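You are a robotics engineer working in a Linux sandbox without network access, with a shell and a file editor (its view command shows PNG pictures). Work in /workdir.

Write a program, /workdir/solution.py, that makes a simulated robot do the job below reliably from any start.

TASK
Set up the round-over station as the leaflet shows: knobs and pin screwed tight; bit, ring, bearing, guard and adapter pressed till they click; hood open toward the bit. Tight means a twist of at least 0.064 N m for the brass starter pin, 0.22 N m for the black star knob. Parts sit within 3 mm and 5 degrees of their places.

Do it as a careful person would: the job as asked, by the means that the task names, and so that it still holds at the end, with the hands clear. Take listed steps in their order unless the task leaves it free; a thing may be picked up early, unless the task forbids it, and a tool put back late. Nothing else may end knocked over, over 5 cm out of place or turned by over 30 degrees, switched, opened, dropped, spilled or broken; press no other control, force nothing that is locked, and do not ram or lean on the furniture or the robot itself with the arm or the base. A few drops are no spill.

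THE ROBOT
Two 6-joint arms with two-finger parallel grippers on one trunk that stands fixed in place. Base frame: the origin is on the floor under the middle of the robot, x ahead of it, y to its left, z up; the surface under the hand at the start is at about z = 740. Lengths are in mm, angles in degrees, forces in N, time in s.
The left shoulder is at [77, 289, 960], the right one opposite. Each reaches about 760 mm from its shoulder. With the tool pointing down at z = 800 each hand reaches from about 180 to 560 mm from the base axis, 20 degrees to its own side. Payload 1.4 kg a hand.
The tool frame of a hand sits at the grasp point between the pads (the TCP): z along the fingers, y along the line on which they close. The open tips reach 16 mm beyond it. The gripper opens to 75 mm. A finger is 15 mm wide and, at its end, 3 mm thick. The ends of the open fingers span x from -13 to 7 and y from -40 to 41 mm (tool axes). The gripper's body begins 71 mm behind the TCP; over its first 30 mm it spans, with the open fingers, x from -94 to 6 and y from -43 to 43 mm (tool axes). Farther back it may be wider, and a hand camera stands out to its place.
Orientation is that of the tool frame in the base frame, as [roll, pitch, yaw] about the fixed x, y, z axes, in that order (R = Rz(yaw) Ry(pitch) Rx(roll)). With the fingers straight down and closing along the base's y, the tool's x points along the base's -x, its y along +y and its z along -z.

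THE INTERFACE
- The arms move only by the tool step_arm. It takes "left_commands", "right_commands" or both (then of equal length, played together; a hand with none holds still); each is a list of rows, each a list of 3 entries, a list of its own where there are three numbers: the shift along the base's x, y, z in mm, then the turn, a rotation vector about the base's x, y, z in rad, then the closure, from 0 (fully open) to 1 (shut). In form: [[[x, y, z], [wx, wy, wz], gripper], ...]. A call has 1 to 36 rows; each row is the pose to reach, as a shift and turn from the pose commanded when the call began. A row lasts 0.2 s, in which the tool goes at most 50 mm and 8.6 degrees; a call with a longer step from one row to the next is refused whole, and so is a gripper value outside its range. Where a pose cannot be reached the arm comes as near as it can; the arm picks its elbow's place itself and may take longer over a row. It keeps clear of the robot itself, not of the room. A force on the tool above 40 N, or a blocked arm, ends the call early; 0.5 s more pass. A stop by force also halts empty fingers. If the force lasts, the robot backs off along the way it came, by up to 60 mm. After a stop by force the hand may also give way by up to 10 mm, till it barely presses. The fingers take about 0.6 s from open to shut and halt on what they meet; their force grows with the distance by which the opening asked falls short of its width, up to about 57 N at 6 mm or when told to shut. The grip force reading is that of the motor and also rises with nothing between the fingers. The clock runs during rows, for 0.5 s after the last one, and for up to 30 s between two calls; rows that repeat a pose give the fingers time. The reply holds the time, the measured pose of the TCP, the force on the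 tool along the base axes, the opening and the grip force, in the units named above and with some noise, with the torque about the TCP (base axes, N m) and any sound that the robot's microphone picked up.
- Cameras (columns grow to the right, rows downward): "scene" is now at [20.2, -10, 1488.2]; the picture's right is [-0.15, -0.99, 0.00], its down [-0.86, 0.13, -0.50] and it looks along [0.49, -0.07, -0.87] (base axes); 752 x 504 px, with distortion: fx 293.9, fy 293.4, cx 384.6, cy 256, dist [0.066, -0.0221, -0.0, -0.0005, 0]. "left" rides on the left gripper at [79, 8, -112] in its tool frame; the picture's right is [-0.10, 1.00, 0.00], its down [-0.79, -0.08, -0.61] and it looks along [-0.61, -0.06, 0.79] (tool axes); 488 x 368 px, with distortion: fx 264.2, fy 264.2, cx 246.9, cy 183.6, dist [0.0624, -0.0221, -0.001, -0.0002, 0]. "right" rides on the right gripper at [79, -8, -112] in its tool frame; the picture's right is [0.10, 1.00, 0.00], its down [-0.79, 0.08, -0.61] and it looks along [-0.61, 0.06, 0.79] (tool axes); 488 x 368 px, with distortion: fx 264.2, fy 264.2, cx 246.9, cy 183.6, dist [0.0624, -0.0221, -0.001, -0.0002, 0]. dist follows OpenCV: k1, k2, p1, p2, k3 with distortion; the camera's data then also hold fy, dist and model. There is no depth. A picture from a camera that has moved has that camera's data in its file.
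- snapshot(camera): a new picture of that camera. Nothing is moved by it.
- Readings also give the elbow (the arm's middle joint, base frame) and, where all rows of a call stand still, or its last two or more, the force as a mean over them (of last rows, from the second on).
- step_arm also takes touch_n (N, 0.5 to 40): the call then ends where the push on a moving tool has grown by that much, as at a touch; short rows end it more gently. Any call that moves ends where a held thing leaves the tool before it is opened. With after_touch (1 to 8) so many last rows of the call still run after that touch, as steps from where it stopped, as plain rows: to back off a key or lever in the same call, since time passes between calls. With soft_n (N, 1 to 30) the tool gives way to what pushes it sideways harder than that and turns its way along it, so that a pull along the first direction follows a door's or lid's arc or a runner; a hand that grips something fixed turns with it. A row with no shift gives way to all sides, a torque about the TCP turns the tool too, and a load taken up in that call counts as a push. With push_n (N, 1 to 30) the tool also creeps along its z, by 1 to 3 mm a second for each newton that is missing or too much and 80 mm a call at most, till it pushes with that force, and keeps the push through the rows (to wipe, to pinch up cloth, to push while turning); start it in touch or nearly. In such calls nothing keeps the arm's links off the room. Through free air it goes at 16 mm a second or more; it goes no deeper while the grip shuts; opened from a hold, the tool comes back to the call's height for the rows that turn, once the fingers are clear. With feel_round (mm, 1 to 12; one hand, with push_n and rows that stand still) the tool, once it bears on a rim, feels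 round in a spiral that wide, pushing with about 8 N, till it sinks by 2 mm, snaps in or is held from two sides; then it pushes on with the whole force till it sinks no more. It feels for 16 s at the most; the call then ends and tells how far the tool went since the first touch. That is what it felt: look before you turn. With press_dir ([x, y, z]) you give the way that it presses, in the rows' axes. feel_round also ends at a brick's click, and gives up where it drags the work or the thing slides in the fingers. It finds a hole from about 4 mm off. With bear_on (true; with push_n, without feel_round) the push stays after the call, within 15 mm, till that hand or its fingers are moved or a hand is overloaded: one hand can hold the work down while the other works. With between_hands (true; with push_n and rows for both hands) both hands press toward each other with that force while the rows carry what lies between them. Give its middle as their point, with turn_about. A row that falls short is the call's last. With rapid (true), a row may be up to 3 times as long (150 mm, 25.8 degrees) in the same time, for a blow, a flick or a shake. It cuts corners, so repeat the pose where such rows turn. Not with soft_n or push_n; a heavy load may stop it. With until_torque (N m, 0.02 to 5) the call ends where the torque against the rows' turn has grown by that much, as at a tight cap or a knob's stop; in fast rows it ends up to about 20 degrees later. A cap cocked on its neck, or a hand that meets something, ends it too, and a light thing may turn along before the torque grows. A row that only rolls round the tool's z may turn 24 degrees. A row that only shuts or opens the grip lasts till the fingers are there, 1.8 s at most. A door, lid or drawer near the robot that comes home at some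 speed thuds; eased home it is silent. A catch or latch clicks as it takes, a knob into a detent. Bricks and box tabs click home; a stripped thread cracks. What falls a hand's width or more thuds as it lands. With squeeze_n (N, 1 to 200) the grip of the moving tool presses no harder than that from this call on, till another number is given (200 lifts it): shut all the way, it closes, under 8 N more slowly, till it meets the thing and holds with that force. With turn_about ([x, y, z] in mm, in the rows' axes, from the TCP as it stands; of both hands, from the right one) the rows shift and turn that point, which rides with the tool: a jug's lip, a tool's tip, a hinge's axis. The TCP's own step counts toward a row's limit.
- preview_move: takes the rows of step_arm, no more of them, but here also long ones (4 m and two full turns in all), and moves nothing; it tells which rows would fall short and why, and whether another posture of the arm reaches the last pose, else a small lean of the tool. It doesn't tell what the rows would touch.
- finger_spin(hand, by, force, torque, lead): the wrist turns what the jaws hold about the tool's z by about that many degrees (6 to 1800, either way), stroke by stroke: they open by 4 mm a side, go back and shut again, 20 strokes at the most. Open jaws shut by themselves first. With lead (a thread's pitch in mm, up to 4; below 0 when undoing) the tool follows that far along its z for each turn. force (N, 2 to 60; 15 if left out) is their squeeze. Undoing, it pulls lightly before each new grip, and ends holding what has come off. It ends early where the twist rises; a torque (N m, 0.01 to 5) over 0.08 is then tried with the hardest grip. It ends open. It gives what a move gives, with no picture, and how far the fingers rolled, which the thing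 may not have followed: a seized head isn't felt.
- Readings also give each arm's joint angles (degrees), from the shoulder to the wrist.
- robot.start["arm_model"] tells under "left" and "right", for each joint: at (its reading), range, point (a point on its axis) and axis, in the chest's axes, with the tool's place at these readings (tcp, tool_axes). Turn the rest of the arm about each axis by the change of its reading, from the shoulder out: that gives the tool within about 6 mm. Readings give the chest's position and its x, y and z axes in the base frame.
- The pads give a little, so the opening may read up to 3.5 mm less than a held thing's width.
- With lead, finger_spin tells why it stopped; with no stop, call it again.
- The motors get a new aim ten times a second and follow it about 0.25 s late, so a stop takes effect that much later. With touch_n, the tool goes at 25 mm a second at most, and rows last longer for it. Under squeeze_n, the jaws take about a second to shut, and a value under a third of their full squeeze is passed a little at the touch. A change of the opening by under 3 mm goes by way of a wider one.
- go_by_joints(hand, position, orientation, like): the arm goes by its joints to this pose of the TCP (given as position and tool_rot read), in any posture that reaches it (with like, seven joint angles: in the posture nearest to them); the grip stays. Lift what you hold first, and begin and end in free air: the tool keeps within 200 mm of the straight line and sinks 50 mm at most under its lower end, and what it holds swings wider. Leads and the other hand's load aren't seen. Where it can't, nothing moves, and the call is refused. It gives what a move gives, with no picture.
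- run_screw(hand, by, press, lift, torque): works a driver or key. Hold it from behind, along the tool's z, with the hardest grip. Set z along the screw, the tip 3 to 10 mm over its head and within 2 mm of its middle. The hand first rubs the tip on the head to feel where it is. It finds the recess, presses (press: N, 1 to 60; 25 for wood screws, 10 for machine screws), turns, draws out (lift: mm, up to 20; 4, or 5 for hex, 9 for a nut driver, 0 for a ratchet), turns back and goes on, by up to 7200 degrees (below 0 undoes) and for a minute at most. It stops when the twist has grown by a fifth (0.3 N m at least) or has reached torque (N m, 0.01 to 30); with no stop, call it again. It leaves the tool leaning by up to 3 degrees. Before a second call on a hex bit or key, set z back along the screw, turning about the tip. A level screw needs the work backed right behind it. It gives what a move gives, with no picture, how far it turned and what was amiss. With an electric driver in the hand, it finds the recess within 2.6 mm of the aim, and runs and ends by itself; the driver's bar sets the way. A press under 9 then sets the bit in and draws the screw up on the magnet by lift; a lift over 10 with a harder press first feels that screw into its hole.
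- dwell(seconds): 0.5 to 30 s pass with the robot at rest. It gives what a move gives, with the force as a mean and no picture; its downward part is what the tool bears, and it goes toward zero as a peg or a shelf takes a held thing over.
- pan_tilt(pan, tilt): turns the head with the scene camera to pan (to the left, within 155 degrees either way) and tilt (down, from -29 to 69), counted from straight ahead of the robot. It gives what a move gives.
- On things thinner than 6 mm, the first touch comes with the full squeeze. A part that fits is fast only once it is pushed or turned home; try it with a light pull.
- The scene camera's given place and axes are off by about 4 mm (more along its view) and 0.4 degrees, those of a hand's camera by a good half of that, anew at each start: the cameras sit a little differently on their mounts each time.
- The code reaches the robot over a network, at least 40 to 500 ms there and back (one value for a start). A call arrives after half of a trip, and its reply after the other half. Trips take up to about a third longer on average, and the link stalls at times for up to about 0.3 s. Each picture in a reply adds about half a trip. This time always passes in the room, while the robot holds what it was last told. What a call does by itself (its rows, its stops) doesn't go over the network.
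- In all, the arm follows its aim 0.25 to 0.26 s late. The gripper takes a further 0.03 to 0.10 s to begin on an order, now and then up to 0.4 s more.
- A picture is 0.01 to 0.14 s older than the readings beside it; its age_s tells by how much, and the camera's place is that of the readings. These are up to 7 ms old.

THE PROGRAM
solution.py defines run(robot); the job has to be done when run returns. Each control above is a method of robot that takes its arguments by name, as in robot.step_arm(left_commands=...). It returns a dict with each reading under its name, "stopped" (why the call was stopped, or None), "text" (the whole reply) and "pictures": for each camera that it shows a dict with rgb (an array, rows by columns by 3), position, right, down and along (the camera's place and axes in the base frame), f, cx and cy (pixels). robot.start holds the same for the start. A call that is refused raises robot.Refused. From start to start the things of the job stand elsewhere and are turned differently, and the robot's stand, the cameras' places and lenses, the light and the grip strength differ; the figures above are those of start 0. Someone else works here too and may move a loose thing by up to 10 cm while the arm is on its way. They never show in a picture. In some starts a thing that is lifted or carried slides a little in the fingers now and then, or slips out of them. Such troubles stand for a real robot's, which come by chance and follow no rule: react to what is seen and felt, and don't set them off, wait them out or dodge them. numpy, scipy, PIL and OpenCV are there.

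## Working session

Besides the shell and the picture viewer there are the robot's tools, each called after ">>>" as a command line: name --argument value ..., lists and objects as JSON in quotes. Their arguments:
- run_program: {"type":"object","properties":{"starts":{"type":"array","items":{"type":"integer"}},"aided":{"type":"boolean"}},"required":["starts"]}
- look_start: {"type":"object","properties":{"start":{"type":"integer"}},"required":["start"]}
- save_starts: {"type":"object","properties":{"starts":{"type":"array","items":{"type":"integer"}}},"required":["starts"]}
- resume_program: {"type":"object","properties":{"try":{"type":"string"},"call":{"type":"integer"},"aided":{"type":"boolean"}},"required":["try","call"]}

Start 0 reads:
time: 0.0
left_position: [319.4, 97.6, 978.7]
left_tool_rot: [-179.4, 0.2, 179.4]
left_wrist_force: [-0.3, 0.6, 0.4]
left_wrist_torque: [0.02, 0.0, 0.0]
left_opening: 74.9
left_finger_force: 0.2
left_joint angles: [33.6, 20.2, 0.0, 81.0, 78.3, 89.6, 33.0]
left_elbow: [150.3, 236.5, 1207.4]
right_position: [304.2, -141.2, 1020.9]
right_tool_rot: [-180.0, 0.5, -179.5]
right_wrist_force: [-0.7, 0.1, 0.6]
right_wrist_torque: [-0.01, 0.0, 0.0]
right_opening: 75.1
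right_finger_force: 0.1
right_joint angles: [29.1, 13.0, 0.0, 80.6, 86.0, 90.2, 28.5]
right_elbow: [129.2, -258.9, 1218.2]
chest position: [-0.1, -0.0, 960.0]
chest axes: [[1.0, -0.0004, 0.0], [0.0004, 1.0, 0.0], [0.0, 0.0, 1.0]]
head pan, tilt: [-8.6, 60.3]
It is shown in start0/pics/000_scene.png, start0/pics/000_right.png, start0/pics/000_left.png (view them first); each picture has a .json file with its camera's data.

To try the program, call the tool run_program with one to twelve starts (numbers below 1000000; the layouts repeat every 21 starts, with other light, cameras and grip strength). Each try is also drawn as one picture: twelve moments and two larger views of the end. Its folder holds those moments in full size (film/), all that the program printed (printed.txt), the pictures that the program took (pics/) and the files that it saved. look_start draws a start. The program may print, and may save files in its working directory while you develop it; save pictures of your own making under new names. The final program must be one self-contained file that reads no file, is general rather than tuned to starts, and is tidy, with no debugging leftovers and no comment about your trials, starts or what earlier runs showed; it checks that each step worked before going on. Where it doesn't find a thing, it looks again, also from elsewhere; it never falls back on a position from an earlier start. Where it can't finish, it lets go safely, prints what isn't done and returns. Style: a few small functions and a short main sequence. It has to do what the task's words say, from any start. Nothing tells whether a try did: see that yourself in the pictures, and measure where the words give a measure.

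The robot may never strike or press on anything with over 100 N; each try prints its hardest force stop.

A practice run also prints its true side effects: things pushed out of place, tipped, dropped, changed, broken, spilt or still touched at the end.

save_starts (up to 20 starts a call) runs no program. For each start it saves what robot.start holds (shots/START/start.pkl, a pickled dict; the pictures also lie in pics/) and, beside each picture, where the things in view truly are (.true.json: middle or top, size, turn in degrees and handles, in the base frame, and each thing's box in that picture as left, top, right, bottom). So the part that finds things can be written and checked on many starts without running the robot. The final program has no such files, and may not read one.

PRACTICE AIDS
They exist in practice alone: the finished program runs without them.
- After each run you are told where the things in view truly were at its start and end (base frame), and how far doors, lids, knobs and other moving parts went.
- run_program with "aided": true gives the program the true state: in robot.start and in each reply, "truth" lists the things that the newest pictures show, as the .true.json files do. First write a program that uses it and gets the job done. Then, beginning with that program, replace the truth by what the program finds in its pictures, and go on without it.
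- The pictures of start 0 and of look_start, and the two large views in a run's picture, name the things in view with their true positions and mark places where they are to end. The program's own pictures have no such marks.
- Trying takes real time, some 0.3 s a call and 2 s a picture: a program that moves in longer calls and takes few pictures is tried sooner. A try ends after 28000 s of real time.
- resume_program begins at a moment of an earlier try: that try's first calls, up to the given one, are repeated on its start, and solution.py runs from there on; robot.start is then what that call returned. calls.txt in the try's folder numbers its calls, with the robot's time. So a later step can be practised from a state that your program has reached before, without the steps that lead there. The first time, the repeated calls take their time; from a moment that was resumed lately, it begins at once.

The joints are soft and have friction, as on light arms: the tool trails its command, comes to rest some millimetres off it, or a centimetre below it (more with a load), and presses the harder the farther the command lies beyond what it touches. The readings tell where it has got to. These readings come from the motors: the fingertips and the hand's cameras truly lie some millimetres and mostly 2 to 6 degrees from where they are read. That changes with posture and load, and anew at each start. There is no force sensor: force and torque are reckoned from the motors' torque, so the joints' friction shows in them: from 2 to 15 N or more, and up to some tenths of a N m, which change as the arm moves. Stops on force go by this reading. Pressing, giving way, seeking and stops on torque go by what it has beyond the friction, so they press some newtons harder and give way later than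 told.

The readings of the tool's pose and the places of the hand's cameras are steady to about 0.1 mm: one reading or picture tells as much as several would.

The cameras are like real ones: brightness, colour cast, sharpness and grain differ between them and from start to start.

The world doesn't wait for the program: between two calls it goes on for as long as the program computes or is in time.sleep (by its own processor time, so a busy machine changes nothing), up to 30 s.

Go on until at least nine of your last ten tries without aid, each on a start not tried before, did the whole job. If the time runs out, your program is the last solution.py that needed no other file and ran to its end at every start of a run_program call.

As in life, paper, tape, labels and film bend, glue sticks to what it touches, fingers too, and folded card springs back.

```bash
cd /workdir; ls -laR . | head -50; cat start0/pics/*.json; nproc; free -g; python3 -c "import cv2, scipy, numpy; print(cv2.__version__, scipy.__version__, numpy.__version__)"
```

```text
.:
total 16
drwxr-xr-x  4 agent agent 4096 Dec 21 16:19 .
drwxr-xr-x 22 root  root  4096 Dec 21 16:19 ..
drwxr-xr-x  2 agent agent 4096 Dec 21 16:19 pics
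drwxr-xr-x  3 agent agent 4096 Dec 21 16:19 start0

./pics:
total 8
drwxr-xr-x 2 agent agent 4096 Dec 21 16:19 .
drwxr-xr-x 4 agent agent 4096 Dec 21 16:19 ..

./start0:
total 12
drwxr-xr-x 3 agent agent 4096 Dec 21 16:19 .
drwxr-xr-x 4 agent agent 4096 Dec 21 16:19 ..
drwxr-xr-x 2 agent agent 4096 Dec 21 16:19 pics

./start0/pics:
total 956
drwxr-xr-x 2 agent agent   4096 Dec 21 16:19 .
drwxr-xr-x 3 agent agent   4096 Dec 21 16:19 ..
-rw-r--r-- 1 agent agent    276 Jan  1  1970 000_left.json
-rw-r--r-- 1 agent agent 234438 Jan  1  1970 000_left.png
-rw-r--r-- 1 agent agent    277 Jan  1  1970 000_right.json
-rw-r--r-- 1 agent agent 230601 Jan  1  1970 000_right.png
-rw-r--r-- 1 agent agent    271 Jan  1  1970 000_scene.json
-rw-r--r-- 1 agent agent 484367 Jan  1  1970 000_scene.png
{"position": [240.6, 108.3, 1090.4], "right": [0.1078, 0.9942, -0.0107], "down": [0.785, -0.0786, 0.6145], "along": [0.6101, -0.0747, -0.7888], "f": 264.2, "cx": 246.9, "cy": 183.6, "fy": 264.2, "dist": [0.0624, -0.0221, -0.001, -0.0002, 0], "model": "radial", "age_s": 0.046}{"position": [223.8, -150.7, 1132.4], "right": [-0.1068, 0.9942, -0.0018], "down": [0.7819, 0.0852, 0.6176], "along": [0.6142, 0.0645, -0.7865], "f": 264.2, "cx": 246.9, "cy": 183.6, "fy": 264.2, "dist": [0.0624, -0.0221, -0.001, -0.0002, 0], "model": "radial", "age_s": 0.026}{"position": [20.2, -10.0, 1488.2], "right": [-0.1494, -0.9888, 0.0], "down": [-0.8586, 0.1298, -0.496], "along": [0.4904, -0.0741, -0.8683], "f": 293.9, "cx": 384.6, "cy": 256.0, "fy": 293.4, "dist": [0.066, -0.0221, -0.0, -0.0005, 0], "model": "radial", "age_s": 0.036}2
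               total        used        free      shared  buff/cache   available
Mem:               3           0           3           0           0           3
Swap:              0           0           0
4.12.0 1.16.1 2.3.5
```

View /workdir/start0/pics/000_scene.png

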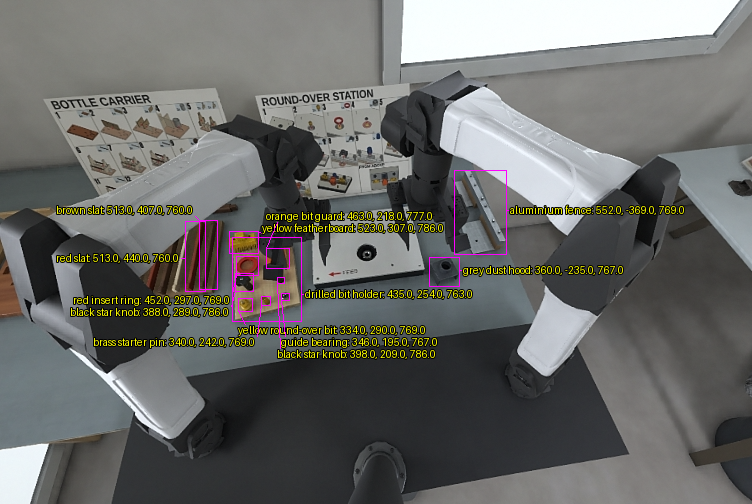

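View /workdir/start0/pics/000_right.png

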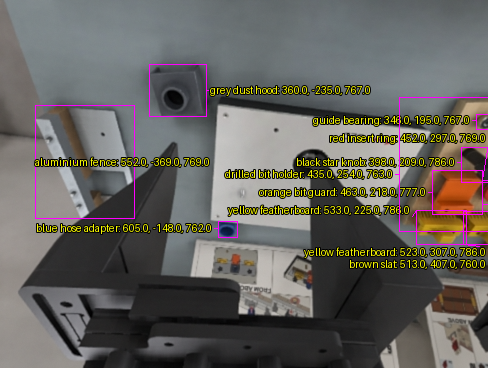

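View /workdir/start0/pics/000_left.png

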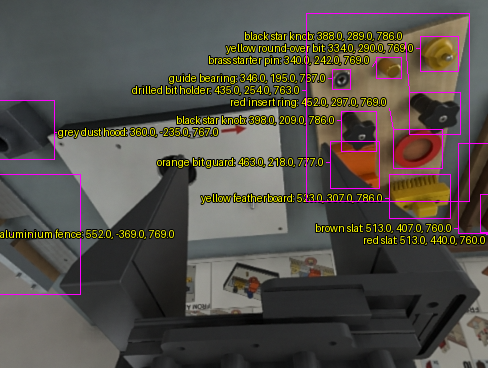

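>>> save_starts --starts '[0,1,2,3,4,5,6,7,8,9,10,11,12,13,14,15,16,17,18,19]'

```text
shots/0: start.pkl, pics/000_scene.true.json, pics/000_right.true.json, pics/000_left.true.json
shots/1: start.pkl, pics/000_scene.true.json, pics/000_right.true.json, pics/000_left.true.json
shots/2: start.pkl, pics/000_scene.true.json, pics/000_right.true.json, pics/000_left.true.json
shots/3: start.pkl, pics/000_scene.true.json, pics/000_right.true.json, pics/000_left.true.json
shots/4: start.pkl, pics/000_scene.true.json, pics/000_right.true.json, pics/000_left.true.json
shots/5: start.pkl, pics/000_scene.true.json, pics/000_right.true.json, pics/000_left.true.json
shots/6: start.pkl, pics/000_scene.true.json, pics/000_right.true.json, pics/000_left.true.json
shots/7: start.pkl, pics/000_scene.true.json, pics/000_right.true.json, pics/000_left.true.json
shots/8: start.pkl, pics/000_scene.true.json, pics/000_right.true.json, pics/000_left.true.json
shots/9: start.pkl, pics/000_scene.true.json, pics/000_right.true.json, pics/000_left.true.json
shots/10: start.pkl, pics/000_scene.true.json, pics/000_right.true.json, pics/000_left.true.json
shots/11: start.pkl, pics/000_scene.true.json, pics/000_right.true.json, pics/000_left.true.json
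shots/12: start.pkl, pics/000_scene.true.json, pics/000_right.true.json, pics/000_left.true.json
shots/13: start.pkl, pics/000_scene.true.json, pics/000_right.true.json, pics/000_left.true.json
shots/14: start.pkl, pics/000_scene.true.json, pics/000_right.true.json, pics/000_left.true.json
shots/15: start.pkl, pics/000_scene.true.json, pics/000_right.true.json, pics/000_left.true.json
shots/16: start.pkl, pics/000_scene.true.json, pics/000_right.true.json, pics/000_left.true.json
shots/17: start.pkl, pics/000_scene.true.json, pics/000_right.true.json, pics/000_left.true.json
shots/18: start.pkl, pics/000_scene.true.json, pics/000_right.true.json, pics/000_left.true.json
shots/19: start.pkl, pics/000_scene.true.json, pics/000_right.true.json, pics/000_left.true.json
```

```bash
cd /workdir; ls -R shots | head -40; cat shots/0/pics/*scene*.true.json
```

```text
shots:
0
1
10
11
12
13
14
15
16
17
18
19
2
3
4
5
6
7
8
9

shots/0:
pics
start.pkl

shots/0/pics:
000_left.json
000_left.png
000_left.true.json
000_right.json
000_right.png
000_right.true.json
000_scene.json
000_scene.png
000_scene.true.json

shots/1:
pics
start.pkl
{"time_s": 0.0, "things": [{"name": "aluminium fence", "centre": [552.0, -369.0, 769.0], "size": [280.0, 85.0, 59.0], "yaw": 4.0, "tilt": 0, "foot_top_z": [740.0, 799.0], "box": [454, 170, 506, 254]}, {"name": "grey dust hood", "centre": [360.0, -235.0, 767.0], "size": [59.0, 56.0, 54.0], "yaw": -78.0, "tilt": 0, "foot_top_z": [740.0, 794.0], "box": [429, 257, 459, 286]}, {"name": "yellow featherboard", "centre": [523.0, 307.0, 786.0], "size": [68.0, 27.0, 56.0], "yaw": -83.0, "tilt": 0, "foot_top_z": [758.0, 814.0], "box": [229, 231, 258, 253]}, {"name": "yellow featherboard", "centre": [533.0, 225.0, 786.0], "size": [68.0, 27.0, 56.0], "yaw": -83.0, "tilt":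 0, "foot_top_z": [758.0, 814.0]}, {"name": "yellow round-over bit", "centre": [334.0, 290.0, 769.0], "size": [32.0, 32.0, 50.0], "yaw": -83.0, "tilt": 0, "foot_top_z": [744.0, 794.0], "box": [238, 298, 252, 311]}, {"name": "red insert ring", "centre": [452.0, 297.0, 769.0], "size": [56.0, 56.0, 7.0], "yaw": -83.0, "tilt": 0, "foot_top_z": [766.0, 773.0], "box": [236, 256, 258, 275]}, {"name": "guide bearing", "centre": [346.0, 195.0, 767.0], "size": [19.0, 19.0, 8.0], "yaw": -83.0, "tilt": 0, "foot_top_z": [763.0, 771.0], "box": [281, 293, 289, 300]}, {"name": "brass starter pin", "centre": [340.0, 242.0, 769.0], "size": [14.0, 14.0, 38.0], "yaw": -83.0, "tilt": 0, "foot_top_z": [750.0, 788.0], "box": [261, 296, 270, 305]}, {"name": "orange bit guard", "centre": [463.0, 218.0, 777.0], "size": [52.0, 63.0, 38.0], "yaw": -83.0, "tilt": 0, "foot_top_z": [758.0, 796.0], "box": [266, 248, 289, 268]}, {"name": "blue hose adapter", "centre": [605.0, -148.0, 762.0], "size": [40.0, 40.0, 45.0], "yaw": -111.0, "tilt": 0, "foot_top_z": [740.0, 785.0]}, {"name": "black star knob", "centre": [388.0, 289.0, 786.0], "size": [34.0, 34.0, 56.0], "yaw": -83.0, "tilt": 0, "foot_top_z": [758.0, 814.0], "box": [235, 273, 253, 291]}, {"name": "black star knob", "centre": [398.0, 209.0, 786.0], "size": [34.0, 34.0, 56.0], "yaw": -83.0, "tilt": 0, "foot_top_z": [758.0, 814.0], "box": [277, 277, 284, 283]}, {"name": "drilled bit holder", "centre": [435.0, 254.0, 763.0], "size": [160.0, 240.0, 46.0], "yaw": -83.0, "tilt": 0, "foot_top_z": [740.0, 786.0], "box": [232, 237, 301, 321]}, {"name": "brown slat", "centre": [513.0, 407.0, 760.0], "size": [217.0, 8.0, 28.0], "yaw": 0.0, "tilt": 0, "foot_top_z": [746.0, 774.0], "box": [199, 220, 217, 289]}, {"name": "red slat", "centre": [513.0, 440.0, 760.0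], "size": [217.0, 8.0, 28.0], "yaw": 0.0, "tilt": 0, "foot_top_z": [746.0, 774.0], "box": [185, 221, 205, 291]}]}
```

```bash
cd /workdir; cat > /tmp/a.py <<'E'
import json,pickle,glob
import numpy as np
d=pickle.load(open('shots/0/start.pkl','rb'))
for k,v in d.items():
    if k=='pictures':
        for c,p in v.items(): print(c,{a:(b if a!='rgb' else b.shape) for a,b in p.items()})
    else: print(k,v)
for s in range(20):
    th={}
    for c in ['scene','left','right']:
        for t in json.load(open(f'shots/{s}/pics/000_{c}.true.json'))['things']:
            th[(t['name'],tuple(t['centre']))]=t
    print(s,'; '.join(f"{t['name'].split()[-1]} {[int(x) for x in t['centre']]} {t['yaw']:.0f}" for t in th.values() if t['name'].split()[-1] in('fence','hood','adapter','holder')), [t['name'] for t in th.values() if t['name'].split()[-1] not in('fence','hood','adapter','holder','featherboard','bit','ring','bearing','pin','guard','knob')])
E
python3 /tmp/a.py
python3 - <<'E'
from PIL import Image
ims=[Image.open(f'/workdir/shots/{s}/pics/000_scene.png').crop((130,60,630,360)) for s in range(12)]
W=Image.new('RGB',(1500,1200))
for i,m in enumerate(ims): W.paste(m,((i%3)*500,(i//3)*300))
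W.save('/tmp/m.png')
E
```

```text
stopped None
text time: 0.0
left_position: [319.4, 97.6, 978.7]
left_tool_rot: [-179.4, 0.2, 179.4]
left_wrist_force: [-0.3, 0.6, 0.4]
left_wrist_torque: [0.02, 0.0, 0.0]
left_opening: 74.9
left_finger_force: 0.2
left_joint angles: [33.6, 20.2, 0.0, 81.0, 78.3, 89.6, 33.0]
left_elbow: [150.3, 236.5, 1207.4]
right_position: [304.2, -141.2, 1020.9]
right_tool_rot: [-180.0, 0.5, -179.5]
right_wrist_force: [-0.7, 0.1, 0.6]
right_wrist_torque: [-0.01, 0.0, 0.0]
right_opening: 75.1
right_finger_force: 0.1
right_joint angles: [29.1, 13.0, 0.0, 80.6, 86.0, 90.2, 28.5]
right_elbow: [129.2, -258.9, 1218.2]
chest position: [-0.1, -0.0, 960.0]
chest axes: [[1.0, -0.0004, 0.0], [0.0004, 1.0, 0.0], [0.0, 0.0, 1.0]]
head pan, tilt: [-8.6, 60.3]
time 0.0
left_position [319.4, 97.6, 978.7]
left_tool_rot [-179.4, 0.2, 179.4]
left_wrist_force [-0.3, 0.6, 0.4]
left_wrist_torque [0.02, 0.0, 0.0]
left_opening 74.9
left_finger_force 0.2
left_joint angles [33.6, 20.2, 0.0, 81.0, 78.3, 89.6, 33.0]
left_elbow [150.3, 236.5, 1207.4]
right_position [304.2, -141.2, 1020.9]
right_tool_rot [-180.0, 0.5, -179.5]
right_wrist_force [-0.7, 0.1, 0.6]
right_wrist_torque [-0.01, 0.0, 0.0]
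right_opening 75.1
right_finger_force 0.1
right_joint angles [29.1, 13.0, 0.0, 80.6, 86.0, 90.2, 28.5]
right_elbow [129.2, -258.9, 1218.2]
chest position [-0.1, -0.0, 960.0]
chest axes [[1.0, -0.0004, 0.0], [0.0004, 1.0, 0.0], [0.0, 0.0, 1.0]]
head pan, tilt [-8.6, 60.3]
scene {'position': array([  20.2,  -10. , 1488.2]), 'right': array([-0.1494, -0.9888,  0.    ]), 'down': array([-0.8586,  0.1298, -0.496 ]), 'along': array([ 0.4904, -0.0741, -0.8683]), 'f': 293.9, 'cx': 384.6, 'cy': 256.0, 'fy': 293.4, 'dist': array([ 0.066 , -0.0221, -0.    , -0.0005,  0.    ]), 'model': 'radial', 'age_s': 0.036, 'rgb': (504, 752, 3)}
right {'position': array([ 223.8, -150.7, 1132.4]), 'right': array([-0.1068,  0.9942, -0.0018]), 'down': array([0.7819, 0.0852, 0.6176]), 'along': array([ 0.6142,  0.0645, -0.7865]), 'f': 264.2, 'cx': 246.9, 'cy': 183.6, 'fy': 264.2, 'dist': array([ 0.0624, -0.0221, -0.001 , -0.0002,  0.    ]), 'model': 'radial', 'age_s': 0.026, 'rgb': (368, 488, 3)}
left {'position': array([ 240.6,  108.3, 1090.4]), 'right': array([ 0.1078,  0.9942, -0.0107]), 'down': array([ 0.785 , -0.0786,  0.6145]), 'along': array([ 0.6101, -0.0747, -0.7888]), 'f': 264.2, 'cx': 246.9, 'cy': 183.6, 'fy': 264.2, 'dist': array([ 0.0624, -0.0221, -0.001 , -0.0002,  0.    ]), 'model': 'radial', 'age_s': 0.046, 'rgb': (368, 488, 3)}
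arm_model {'left': {'at': [33.57, 20.17, 0.0, 81.04, 78.35, 89.6, 32.97], 'range': [[-148.0, 173.0], [-88.0, 118.0], [0.0, 0.0], [2.0, 175.0], [-88.0, 88.0], [2.0, 178.0], [-118.0, 118.0]], 'point': [[60.0, 300.0, -40.9], [76.6, 288.9, 0.0], [76.6, 288.9, 0.0], [152.5, 238.6, 247.8], [362.4, 99.2, 259.0], [395.8, 77.1, 185.3], [363.0, 98.6, 149.7]], 'axis': [[0.0, 0.0, -1.0], [0.553, 0.8332, 0.0], [0.0, 0.0, 0.0], [0.553, 0.8332, 0.0], [0.553, 0.8332, 0.0], [0.8332, -0.553, 0.0077], [-0.0025, 0.01, 0.9999]], 'slides': [False, False, False, False, False, False, False], 'tcp': [319.3, 97.7, 18.6], 'tool_axes': [[-0.9999, 0.0106, -0.0026], [0.0106, 0.9999, -0.01], [0.0025, -0.01, -0.9999]]}, 'right': {'at': [29.05, 13.03, 0.0, 80.61, 85.96, 90.24, 28.52], 'range': [[-148.0, 173.0], [-88.0, 118.0], [0.0, 0.0], [2.0, 175.0], [-88.0, 88.0], [2.0, 178.0], [-118.0, 118.0]], 'point': [[60.0, -300.0, -40.9], [77.5, -290.3, 0.0], [77.5, -290.3, 0.0], [129.5, -261.4, 257.2], [346.6, -140.8, 301.6], [381.6, -121.4, 227.8], [347.3, -140.6, 192.3]], 'axis': [[0.0, 0.0, 1.0], [-0.4856, 0.8742, 0.0], [0.0, 0.0, 0.0], [-0.4856, 0.8742, 0.0], [-0.4856, 0.8742, 0.0], [-0.8742, -0.4856, -0.0071], [0.0082, -0.0002, -1.0]], 'slides': [False, False, False, False, False, False, False], 'tcp': [304.4, -141.0, 60.9], 'tool_axes': [[-0.9999, -0.0093, -0.0082], [-0.0093, 1.0, -0.0003], [0.0082, -0.0002, -1.0]]}}
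0 fence [552, -369, 769] 4; hood [360, -235, 767] -78; adapter [605, -148, 762] -111; holder [435, 254, 763] -83 ['brown slat', 'red slat']
1 fence [460, -452, 769] -6; hood [294, -234, 767] -96; adapter [547, -343, 762] -118; holder [419, 163, 763] -94 ['brown slat', 'red slat']
2 fence [508, -427, 769] -2; hood [359, -217, 767] -70; adapter [546, -312, 762] -77 ['cream slat', 'red slat', 'brown slat', 'brown slat']
3 fence [543, -368, 769] 2; hood [363, -249, 767] -65; adapter [626, -182, 762] -63 ['red slat', 'cream slat', 'brown slat', 'brown slat']
4 fence [522, -370, 769] 0; hood [327, -206, 767] -77; holder [513, 489, 747] -90 ['red slat', 'brown slat', 'cream slat', 'brown slat']
5 fence [394, -364, 769] -1; hood [343, -217, 767] -114; adapter [586, -214, 762] -120 ['red slat', 'brown slat', 'cream slat', 'brown slat']
6 fence [490, -395, 769] -3; hood [372, -245, 767] -92; adapter [515, -254, 762] -69 ['cream slat', 'brown slat', 'red slat', 'red slat']
7 fence [447, -455, 769] 2; hood [284, -233, 767] -82; adapter [581, -327, 762] -56 ['brown slat', 'cream slat', 'red slat', 'red slat']
8 fence [440, -359, 769] -4; hood [334, -231, 767] -82; adapter [486, -213, 762] -90 ['red slat', 'brown slat', 'cream slat', 'brown slat']
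9 fence [502, -358, 769] 2; hood [340, -217, 767] -111; adapter [520, -243, 762] -92 ['red slat', 'brown slat', 'cream slat', 'brown slat']
10 fence [469, -353, 769] -4; hood [325, -217, 767] -82; adapter [542, -208, 762] -107 ['red slat', 'brown slat', 'cream slat', 'brown slat']
11 fence [459, -352, 769] -5; hood [304, -208, 767] -70; adapter [541, -230, 762] -69 ['red slat', 'cream slat', 'brown slat', 'brown slat']
12 fence [488, -303, 769] -5; hood [459, -186, 767] -88; adapter [531, -182, 762] -85 ['brown slat', 'red slat', 'cream slat', 'brown slat']
13 fence [407, -376, 769] 0; hood [356, -246, 767] -117; adapter [509, -253, 762] -113 ['red slat', 'cream slat', 'brown slat', 'brown slat']
14 fence [491, -344, 769] -2; hood [392, -221, 767] -122; adapter [502, -243, 762] -80 ['red slat', 'cream slat', 'brown slat', 'brown slat']
15 fence [526, -481, 769] 1; hood [312, -231, 767] -93; adapter [562, -346, 762] -58 ['brown slat', 'cream slat', 'red slat', 'red slat']
16 fence [524, -419, 769] 7; hood [339, -236, 767] -55; adapter [639, -262, 762] -99 ['cream slat', 'red slat', 'brown slat', 'brown slat']
17 fence [594, -415, 769] -3; hood [374, -218, 767] -115 ['cream slat', 'red slat', 'brown slat', 'brown slat', 'red slat']
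18 fence [459, -357, 769] -9; hood [321, -216, 767] -61; adapter [544, -226, 762] -85 ['red slat', 'brown slat', 'cream slat', 'brown slat']
19 fence [497, -361, 769] -7; hood [314, -195, 767] -54; adapter [473, -251, 762] -107 ['red slat', 'brown slat', 'cream slat', 'brown slat']
```

View /tmp/m.png

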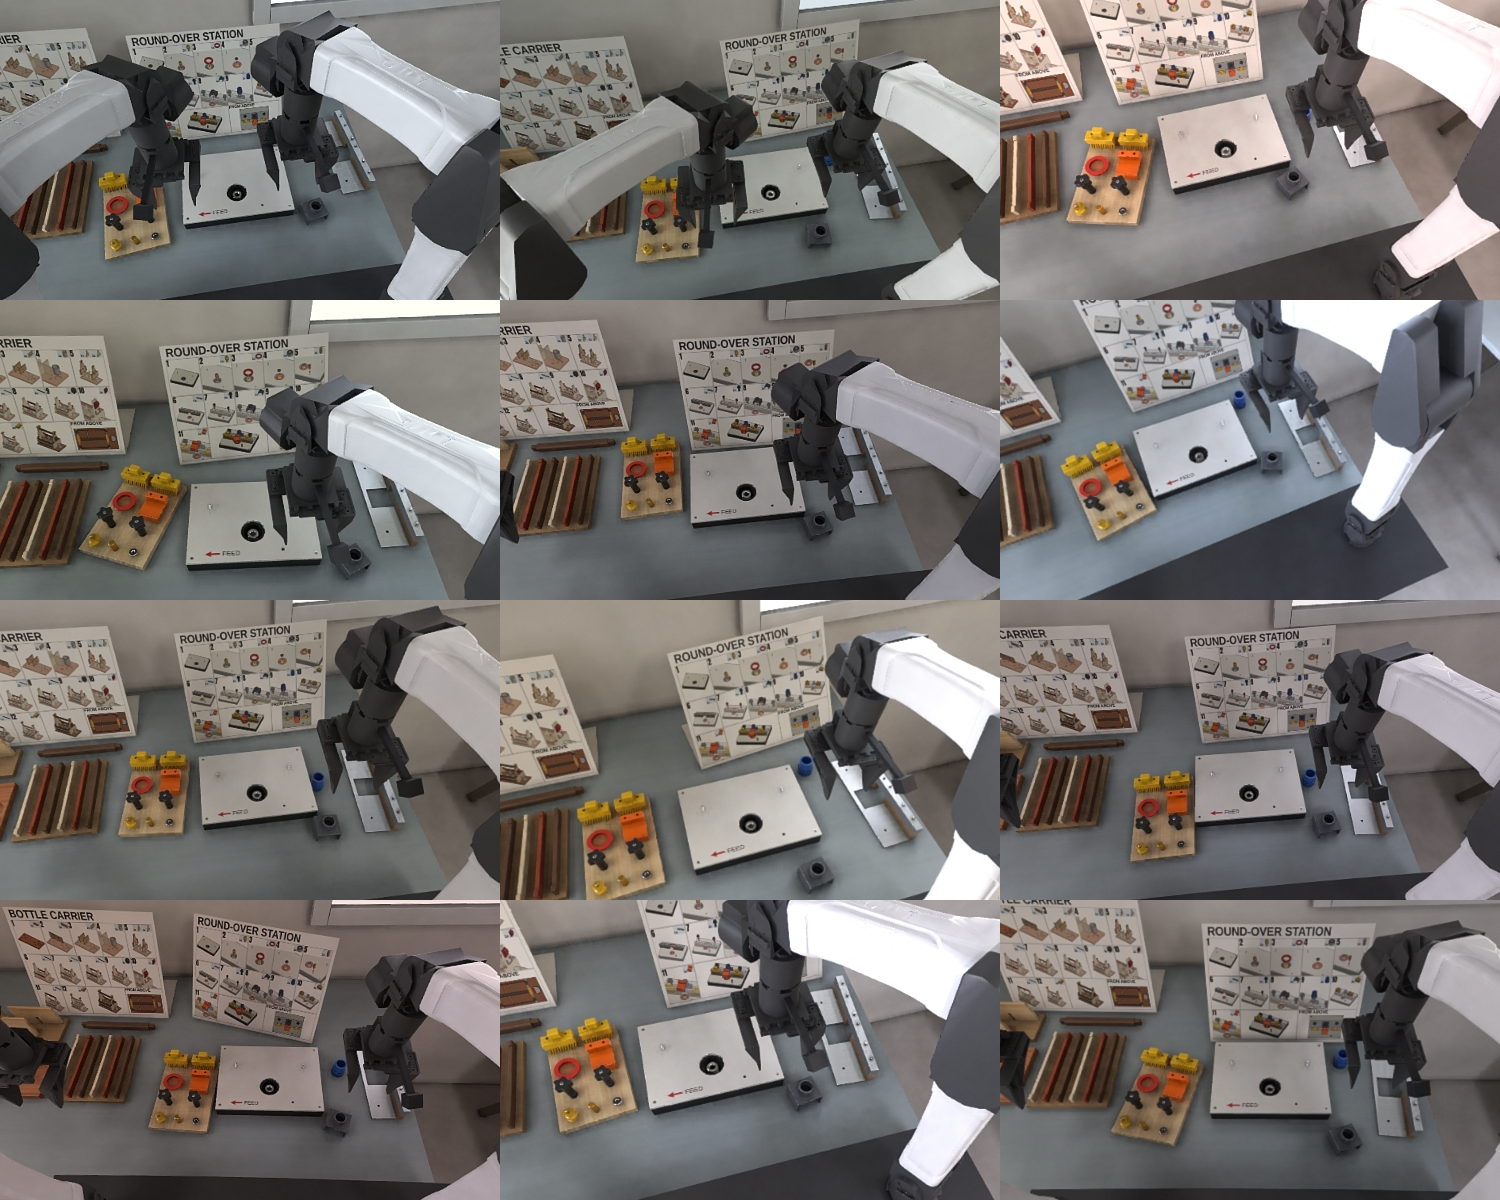

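>>> look_start --start 2

```text
time: 0.0
left_position: [288.4, 418.7, 1008.8]
left_tool_rot: [179.7, -0.3, -179.5]
left_wrist_force: [0.4, 0.9, -0.4]
left_wrist_torque: [-0.06, -0.03, -0.01]
left_opening: 75.2
left_finger_force: 0.1
left_joint angles: [-23.4, 5.9, 0.0, 91.9, 82.4, 90.4, -22.8]
left_elbow: [100.8, 321.7, 1224.2]
right_position: [308.9, -246.7, 978.1]
right_tool_rot: [179.6, 0.4, -179.6]
right_wrist_force: [-0.2, 0.3, -0.8]
right_wrist_torque: [0.01, 0.01, -0.02]
right_opening: 74.7
right_finger_force: 0.1
right_joint angles: [10.2, 5.2, 0.0, 99.5, 74.8, 89.7, 9.8]
right_elbow: [103.7, -293.1, 1222.3]
chest position: [-0.0, -0.1, 960.0]
chest axes: [[1.0, -0.0004, 0.0], [0.0004, 1.0, 0.0], [0.0, 0.0, 1.0]]
head pan, tilt: [-15.8, 63.7]
pictures: runs/002_start2/pics/000_scene.png, runs/002_start2/pics/000_right.png, runs/002_start2/pics/000_left.png
```

```bash
cd /workdir; cat > /tmp/a.py <<'E'
import json,pickle,glob
import numpy as np
for s in range(20):
    th={}
    for c in ['scene','left','right']:
        j=json.load(open(f'shots/{s}/pics/000_{c}.true.json'))
        for t in j['things']:
            th[(t['name'],tuple(t['centre']))]=t
    d=pickle.load(open(f'shots/{s}/start.pkl','rb'))
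    print(s,d['left_position'],d['left_tool_rot'],d['right_position'],d['right_tool_rot'],d['chest position'],d['head pan, tilt'])
    if s in (2,3,4):
        for t in th.values(): print('   ',t)
E
python3 /tmp/a.py
```

```text
0 [319.4, 97.6, 978.7] [-179.4, 0.2, 179.4] [304.2, -141.2, 1020.9] [-180.0, 0.5, -179.5] [-0.1, -0.0, 960.0] [-8.6, 60.3]
1 [274.7, 17.2, 978.5] [-179.9, 0.6, 179.5] [306.6, -249.5, 977.8] [179.6, 0.3, -179.5] [0.1, 0.1, 960.0] [-9.4, 59.1]
2 [288.4, 418.7, 1008.8] [179.7, -0.3, -179.5] [308.9, -246.7, 978.1] [179.6, 0.4, -179.6] [-0.0, -0.1, 960.0] [-15.8, 63.7]
    {'name': 'aluminium fence', 'centre': [508.0, -427.0, 769.0], 'size': [280.0, 85.0, 59.0], 'yaw': -2.0, 'tilt': 0, 'foot_top_z': [740.0, 799.0], 'box': [44, 85, 152, 220]}
    {'name': 'grey dust hood', 'centre': [359.0, -217.0, 767.0], 'size': [59.0, 56.0, 54.0], 'yaw': -70.0, 'tilt': 0, 'foot_top_z': [740.0, 794.0], 'box': [235, 66, 293, 131]}
    {'name': 'yellow featherboard', 'centre': [598.0, 214.0, 786.0], 'size': [68.0, 27.0, 56.0], 'yaw': -108.0, 'tilt': 0, 'foot_top_z': [758.0, 814.0], 'box': [466, 226, 495, 263]}
    {'name': 'yellow featherboard', 'centre': [572.0, 136.0, 786.0], 'size': [68.0, 27.0, 56.0], 'yaw': -108.0, 'tilt': 0, 'foot_top_z': [758.0, 814.0], 'box': [430, 215, 476, 253]}
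    {'name': 'yellow round-over bit', 'centre': [421.0, 280.0, 769.0], 'size': [32.0, 32.0, 50.0], 'yaw': -108.0, 'tilt': 0, 'foot_top_z': [744.0, 794.0]}
    {'name': 'red insert ring', 'centre': [530.0, 236.0, 769.0], 'size': [56.0, 56.0, 7.0], 'yaw': -108.0, 'tilt': 0, 'foot_top_z': [766.0, 773.0]}
    {'name': 'guide bearing', 'centre': [390.0, 189.0, 767.0], 'size': [19.0, 19.0, 8.0], 'yaw': -108.0, 'tilt': 0, 'foot_top_z': [763.0, 771.0]}
    {'name': 'brass starter pin', 'centre': [405.0, 235.0, 769.0], 'size': [14.0, 14.0, 38.0], 'yaw': -108.0, 'tilt': 0, 'foot_top_z': [750.0, 788.0]}
    {'name': 'orange bit guard', 'centre': [506.0, 159.0, 777.0], 'size': [52.0, 63.0, 38.0], 'yaw': -108.0, 'tilt': 0, 'foot_top_z': [758.0, 796.0], 'box': [458, 180, 495, 230]}
    {'name': 'blue hose adapter', 'centre': [546.0, -312.0, 762.0], 'size': [40.0, 40.0, 45.0], 'yaw': -77.0, 'tilt': 0, 'foot_top_z': [740.0, 785.0], 'box': [183, 186, 209, 221]}
    {'name': 'black star knob', 'centre': [469.0, 256.0, 786.0], 'size': [34.0, 34.0, 56.0], 'yaw': -108.0, 'tilt': 0, 'foot_top_z': [758.0, 814.0]}
    {'name': 'black star knob', 'centre': [444.0, 180.0, 786.0], 'size': [34.0, 34.0, 56.0], 'yaw': -108.0, 'tilt': 0, 'foot_top_z': [758.0, 814.0]}
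    {'name': 'cream slat', 'centre': [563.0, 423.0, 760.0], 'size': [217.0, 8.0, 28.0], 'yaw': 0.0, 'tilt': 0, 'foot_top_z': [746.0, 774.0]}
    {'name': 'red slat', 'centre': [563.0, 390.0, 760.0], 'size': [217.0, 8.0, 28.0], 'yaw': 0.0, 'tilt': 0, 'foot_top_z': [746.0, 774.0]}
    {'name': 'brown slat', 'centre': [563.0, 456.0, 760.0], 'size': [217.0, 8.0, 28.0], 'yaw': 0.0, 'tilt': 0, 'foot_top_z': [746.0, 774.0]}
    {'name': 'brown slat', 'centre': [563.0, 357.0, 760.0], 'size': [217.0, 8.0, 28.0], 'yaw': 0.0, 'tilt': 0, 'foot_top_z': [746.0, 774.0]}
3 [270.1, 446.5, 1013.4] [179.7, -0.2, -179.4] [311.8, -119.7, 978.7] [179.4, 0.1, -179.5] [-0.1, 0.1, 960.1] [-2.9, 54.7]
    {'name': 'aluminium fence', 'centre': [543.0, -368.0, 769.0], 'size': [280.0, 85.0, 59.0], 'yaw': 2.0, 'tilt': 0, 'foot_top_z': [740.0, 799.0], 'box': [-2, 85, 116, 238]}
    {'name': 'grey dust hood', 'centre': [363.0, -249.0, 767.0], 'size': [59.0, 56.0, 54.0], 'yaw': -65.0, 'tilt': 0, 'foot_top_z': [740.0, 794.0], 'box': [98, 44, 177, 114]}
    {'name': 'yellow featherboard', 'centre': [614.0, 259.0, 786.0], 'size': [68.0, 27.0, 56.0], 'yaw': -110.0, 'tilt': 0, 'foot_top_z': [758.0, 814.0], 'box': [414, 243, 453, 281]}
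    {'name': 'yellow featherboard', 'centre': [585.0, 182.0, 786.0], 'size': [68.0, 27.0, 56.0], 'yaw': -110.0, 'tilt': 0, 'foot_top_z': [758.0, 814.0], 'box': [390, 231, 420, 258]}
    {'name': 'yellow round-over bit', 'centre': [438.0, 331.0, 769.0], 'size': [32.0, 32.0, 50.0], 'yaw': -110.0, 'tilt': 0, 'foot_top_z': [744.0, 794.0]}
    {'name': 'red insert ring', 'centre': [546.0, 283.0, 769.0], 'size': [56.0, 56.0, 7.0], 'yaw': -110.0, 'tilt': 0, 'foot_top_z': [766.0, 773.0], 'box': [443, 224, 483, 248]}
    {'name': 'guide bearing', 'centre': [405.0, 241.0, 767.0], 'size': [19.0, 19.0, 8.0], 'yaw': -110.0, 'tilt': 0, 'foot_top_z': [763.0, 771.0], 'box': [490, 162, 495, 174]}
    {'name': 'brass starter pin', 'centre': [422.0, 286.0, 769.0], 'size': [14.0, 14.0, 38.0], 'yaw': -110.0, 'tilt': 0, 'foot_top_z': [750.0, 788.0]}
    {'name': 'orange bit guard', 'centre': [520.0, 207.0, 777.0], 'size': [52.0, 63.0, 38.0], 'yaw': -110.0, 'tilt': 0, 'foot_top_z': [758.0, 796.0], 'box': [403, 199, 461, 248]}
    {'name': 'blue hose adapter', 'centre': [626.0, -182.0, 762.0], 'size': [40.0, 40.0, 45.0], 'yaw': -63.0, 'tilt': 0, 'foot_top_z': [740.0, 785.0], 'box': [181, 213, 205, 245]}
    {'name': 'black star knob', 'centre': [486.0, 305.0, 786.0], 'size': [34.0, 34.0, 56.0], 'yaw': -110.0, 'tilt': 0, 'foot_top_z': [758.0, 814.0]}
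    {'name': 'black star knob', 'centre': [459.0, 230.0, 786.0], 'size': [34.0, 34.0, 56.0], 'yaw': -110.0, 'tilt': 0, 'foot_top_z': [758.0, 814.0], 'box': [455, 186, 495, 225]}
    {'name': 'red slat', 'centre': [513.0, 440.0, 760.0], 'size': [217.0, 8.0, 28.0], 'yaw': 0.0, 'tilt': 0, 'foot_top_z': [746.0, 774.0]}
    {'name': 'cream slat', 'centre': [513.0, 473.0, 760.0], 'size': [217.0, 8.0, 28.0], 'yaw': 0.0, 'tilt': 0, 'foot_top_z': [746.0, 774.0]}
    {'name': 'brown slat', 'centre': [513.0, 407.0, 760.0], 'size': [217.0, 8.0, 28.0], 'yaw': 0.0, 'tilt': 0, 'foot_top_z': [746.0, 774.0], 'box': [491, 258, 495, 267]}
    {'name': 'brown slat', 'centre': [513.0, 506.0, 760.0], 'size': [217.0, 8.0, 28.0], 'yaw': 0.0, 'tilt': 0, 'foot_top_z': [746.0, 774.0]}
4 [276.2, 433.7, 976.9] [179.8, -0.6, -179.4] [297.9, -150.5, 978.2] [179.4, 0.1, -179.5] [0.1, -0.1, 960.1] [-7.0, 60.5]
    {'name': 'aluminium fence', 'centre': [522.0, -370.0, 769.0], 'size': [280.0, 85.0, 59.0], 'yaw': 0.0, 'tilt': 0, 'foot_top_z': [740.0, 799.0], 'box': [7, 88, 124, 227]}
    {'name': 'grey dust hood', 'centre': [327.0, -206.0, 767.0], 'size': [59.0, 56.0, 54.0], 'yaw': -77.0, 'tilt': 0, 'foot_top_z': [740.0, 794.0], 'box': [159, 40, 225, 105]}
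    {'name': 'yellow featherboard', 'centre': [626.0, 277.0, 786.0], 'size': [68.0, 27.0, 56.0], 'yaw': -87.0, 'tilt': 0, 'foot_top_z': [758.0, 814.0], 'box': [426, 252, 470, 287]}
    {'name': 'yellow featherboard', 'centre': [630.0, 195.0, 786.0], 'size': [68.0, 27.0, 56.0], 'yaw': -87.0, 'tilt': 0, 'foot_top_z': [758.0, 814.0]}
    {'name': 'yellow round-over bit', 'centre': [437.0, 276.0, 769.0], 'size': [32.0, 32.0, 50.0], 'yaw': -87.0, 'tilt': 0, 'foot_top_z': [744.0, 794.0]}
    {'name': 'red insert ring', 'centre': [555.0, 273.0, 769.0], 'size': [56.0, 56.0, 7.0], 'yaw': -87.0, 'tilt': 0, 'foot_top_z': [766.0, 773.0], 'box': [443, 228, 482, 250]}
    {'name': 'guide bearing', 'centre': [441.0, 180.0, 767.0], 'size': [19.0, 19.0, 8.0], 'yaw': -87.0, 'tilt': 0, 'foot_top_z': [763.0, 771.0], 'box': [442, 179, 459, 192]}
    {'name': 'brass starter pin', 'centre': [439.0, 228.0, 769.0], 'size': [14.0, 14.0, 38.0], 'yaw': -87.0, 'tilt': 0, 'foot_top_z': [750.0, 788.0], 'box': [473, 180, 495, 200]}
    {'name': 'orange bit guard', 'centre': [560.0, 193.0, 777.0], 'size': [52.0, 63.0, 38.0], 'yaw': -87.0, 'tilt': 0, 'foot_top_z': [758.0, 796.0], 'box': [402, 220, 441, 260]}
    {'name': 'black star knob', 'centre': [491.0, 270.0, 786.0], 'size': [34.0, 34.0, 56.0], 'yaw': -87.0, 'tilt': 0, 'foot_top_z': [758.0, 814.0], 'box': [475, 206, 495, 243]}
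    {'name': 'black star knob', 'centre': [495.0, 190.0, 786.0], 'size': [34.0, 34.0, 56.0], 'yaw': -87.0, 'tilt': 0, 'foot_top_z': [758.0, 814.0], 'box': [427, 203, 466, 240]}
    {'name': 'red slat', 'centre': [513.0, 440.0, 760.0], 'size': [217.0, 8.0, 28.0], 'yaw': 0.0, 'tilt': 0, 'foot_top_z': [746.0, 774.0]}
    {'name': 'brown slat', 'centre': [513.0, 407.0, 760.0], 'size': [217.0, 8.0, 28.0], 'yaw': 0.0, 'tilt': 0, 'foot_top_z': [746.0, 774.0]}
    {'name': 'cream slat', 'centre': [513.0, 473.0, 760.0], 'size': [217.0, 8.0, 28.0], 'yaw': 0.0, 'tilt': 0, 'foot_top_z': [746.0, 774.0]}
    {'name': 'brown slat', 'centre': [513.0, 506.0, 760.0], 'size': [217.0, 8.0, 28.0], 'yaw': 0.0, 'tilt': 0, 'foot_top_z': [746.0, 774.0]}
    {'name': 'slotted slat holder', 'centre': [513.0, 489.0, 747.0], 'size': [201.0, 236.0, 14.0], 'yaw': -90.0, 'tilt': 0, 'foot_top_z': [740.0, 754.0], 'box': [483, 246, 495, 263]}
5 [274.8, 435.9, 975.4] [179.8, -0.6, -179.5] [325.0, -224.7, 978.2] [179.5, 0.2, -179.6] [0.3, 0.1, 960.1] [-22.8, 68.8]
6 [285.2, 424.4, 998.7] [179.6, -0.3, -179.4] [318.9, -232.9, 1031.3] [179.5, 0.4, -179.6] [-0.2, -0.0, 959.8] [-7.8, 57.4]
7 [294.6, 402.6, 999.1] [179.7, -0.6, -179.4] [345.1, -288.9, 978.1] [179.7, 0.4, -179.6] [0.0, -0.1, 960.1] [-17.0, 54.6]
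8 [278.5, 431.5, 1009.6] [179.8, -0.5, -179.4] [331.1, -216.0, 978.1] [179.6, 0.2, -179.5] [-0.1, -0.0, 959.9] [-5.5, 60.5]
9 [279.5, 432.6, 976.2] [179.7, -0.3, -179.6] [322.7, -227.7, 978.2] [179.5, 0.2, -179.6] [0.1, -0.1, 959.9] [1.2, 61.1]
10 [273.1, 443.0, 1013.7] [179.5, 0.0, -179.5] [302.5, -140.9, 978.5] [179.5, 0.1, -179.5] [-0.2, -0.1, 959.9] [-14.4, 64.2]
11 [274.0, 442.6, 1005.9] [179.5, -0.1, -179.4] [332.2, -213.7, 978.2] [179.6, 0.1, -179.5] [-0.0, -0.0, 960.0] [0.5, 61.1]
12 [260.3, 465.8, 977.4] [179.5, 0.0, -179.4] [303.9, -137.4, 1001.3] [179.4, 0.1, -179.4] [0.1, 0.1, 960.1] [-9.8, 45.5]
13 [275.7, 442.6, 976.7] [179.7, -0.6, -179.4] [279.3, -183.1, 1031.1] [179.5, 0.1, -179.4] [0.1, 0.1, 960.1] [-15.5, 53.3]
14 [274.1, 444.2, 1013.9] [179.9, -0.6, -179.5] [337.4, -205.3, 978.3] [179.5, 0.3, -179.6] [0.1, -0.2, 959.9] [0.2, 55.7]
15 [298.1, 394.5, 977.8] [180.0, -0.6, -179.4] [357.7, -256.3, 978.4] [-179.6, 0.4, -179.7] [-0.1, -0.0, 960.2] [-18.2, 67.1]
16 [284.2, 421.5, 975.8] [179.8, -0.7, -179.5] [340.2, -200.8, 978.4] [179.6, 0.3, -179.6] [-0.0, -0.2, 959.9] [-8.9, 53.1]
17 [287.9, 416.6, 1008.1] [179.9, -0.4, -179.5] [286.2, -172.2, 1002.2] [179.4, 0.2, -179.4] [-0.1, -0.0, 960.0] [-4.9, 57.8]
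18 [276.0, 436.2, 976.6] [179.6, -0.4, -179.4] [338.7, -203.2, 978.3] [179.5, 0.2, -179.4] [-0.1, -0.1, 960.0] [-5.1, 58.1]
19 [280.7, 430.3, 996.0] [179.7, -0.4, -179.5] [322.0, -229.3, 977.9] [179.6, 0.3, -179.5] [-0.1, 0.1, 959.9] [-13.9, 52.9]
```

View /workdir/runs/002_start2/pics/000_scene.png

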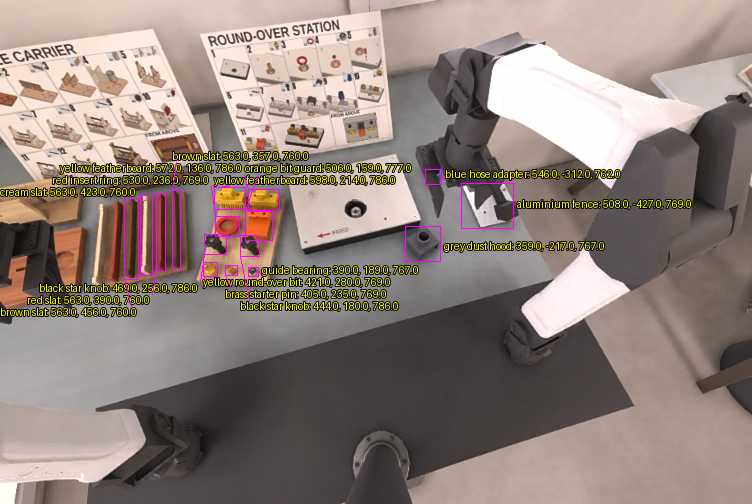

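```bash
cd /workdir; cat > solution.py <<'E'
import numpy as np
from scipy.spatial.transform import Rotation as Rot

def R_of(rpy): return Rot.from_euler('xyz', rpy, degrees=True).as_matrix()

def run(robot):
    s = robot.start
    print([k for k in s], [m for m in dir(robot) if not m.startswith('_')])
    if 'truth' in s: print(s['truth'])
    # leaflet: camera should look along +x and slightly down, upright
    for pos, rot in [([520,-30,930],[180,-20,180]),([560,-30,900],[180,-30,180])]:
        pass
    r = robot.pan_tilt(pan=0, tilt=45)
    print(r['text'])
    r = robot.snapshot(camera='scene')
    print(r['text'], list(r))
    def go(hand, p, R, n=12):
        nonlocal r
        p0=np.array(r[hand+'_position']); R0=R_of(r[hand+'_tool_rot'])
        w=Rot.from_matrix(R@R0.T).as_rotvec()
        n=max(n,int(np.linalg.norm(w)/0.12)+1,int(np.linalg.norm(p-p0)/40)+1)
        rows=[[list((p-p0)*(i+1)/n), list(w*(i+1)/n), 0] for i in range(n)]
        r=robot.step_arm(**{hand+'_commands':rows})
        print(r['text'], list(r['pictures']))
    r=robot.dwell(seconds=0.5)
    down=R_of([180,0,180])
    for p,a in [([480,-40,950],20),([560,-40,950],30),([600,-40,950],30),([620,-100,930],30),([620,40,930],30),([620,40,860],30),([620,-100,860],30)]:
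        go('right', np.array(p,float), Rot.from_euler('y',-a,degrees=True).as_matrix()@down)
        q=robot.snapshot(camera='right')
E
```

```text
(no output)
```

```bash
cd /workdir; mkdir -p dev; cat > dev/cam.py <<'E'
import json, numpy as np, cv2
from PIL import Image
def load(path):
    c=json.load(open(path.replace('.png','.json')))
    for k in ('position','right','down','along','dist'): c[k]=np.array(c[k],float)
    c['rgb']=np.array(Image.open(path).convert('RGB'))
    return c
def K(c): return np.array([[c['f'],0,c['cx']],[0,c['fy'],c['cy']],[0,0,1.]])
def Rc(c): return np.array([c['right'],c['down'],c['along']]).T
def ray(c,uv):
    uv=np.asarray(uv,float).reshape(-1,1,2)
    n=cv2.undistortPoints(uv,K(c),c['dist']).reshape(-1,2)
    return np.c_[n,np.ones(len(n))]@Rc(c).T
def at_z(c,uv,z):
    d=ray(c,uv); return c['position']+d*((z-c['position'][2])/d[:,2])[:,None]
def proj(c,P):
    q=(np.asarray(P,float).reshape(-1,3)-c['position'])@Rc(c)
    return cv2.projectPoints(q,np.zeros(3),np.zeros(3),K(c),c['dist'])[0].reshape(-1,2)
E
python3 - <<'E'
import sys; sys.path.insert(0,'dev')
from cam import *
c=load('shots/2/pics/000_scene.png')
print(at_z(c,[(235,165),(394,135)],740))
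print(at_z(c,[(201,35),(380,12)],1000))
print(at_z(c,[(201,35),(380,12)],950))
print(at_z(c,[(288,173),(408,155),(420,228),(299,249)],775))
E
```

```text
[[ 763.23651467  213.92719717  740.        ]
 [ 754.78138913 -256.9155263   740.        ]]
[[ 910.64758951  170.53810765 1000.        ]
 [ 893.57726948 -255.00488028 1000.        ]]
[[1003.17779698  189.91020219  950.        ]
 [ 984.34510652 -279.56660652  950.        ]]
[[ 663.67636133   70.1626843   775.        ]
 [ 637.15002641 -261.94854302  775.        ]
 [ 402.17359402 -218.96505881  775.        ]
 [ 425.59684709   80.49734701  775.        ]]
```

```bash
cd /workdir; cat > solution.py <<'E'
import numpy as np
from scipy.spatial.transform import Rotation as Rot

def R_of(rpy): return Rot.from_euler('xyz', rpy, degrees=True).as_matrix()

def run(robot):
    s = robot.start
    print([k for k in s], [m for m in dir(robot) if not m.startswith('_')])
    if 'truth' in s: print(s['truth'])
    r = s
    def go(hand, p, R, n=6):
        nonlocal r
        p0=np.array(r[hand+'_position']); R0=R_of(r[hand+'_tool_rot'])
        w=Rot.from_matrix(R@R0.T).as_rotvec()
        n=max(n,int(np.linalg.norm(w)/0.12)+1,int(np.linalg.norm(p-p0)/40)+1)
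        rows=[[list((p-p0)*(i+1)/n), list(w*(i+1)/n), 0] for i in range(n)]
        r=robot.step_arm(**{hand+'_commands':rows})
        print(r['text'], list(r['pictures']))
    down=R_of([180,0,180])
    for hand,poses in [('right',[([640,-100,960],50),([740,-170,1020],50),([740,-60,1020],50),([730,-60,940],50),([730,-170,940],50),([700,-170,880],45),([700,-60,880],45),([500,-300,1000],20)]),
                       ('left',[([600,200,1000],50),([740,130,1020],50),([740,30,1020],50),([730,30,940],50),([730,130,940],50),([700,130,880],45),([700,30,880],45),([500,300,1000],20)])]:
        for p,a in poses:
            go(hand, np.array(p,float), Rot.from_euler('y',-a,degrees=True).as_matrix()@down)
            q=robot.snapshot(camera=hand)
E
```

```text
(no output)
```

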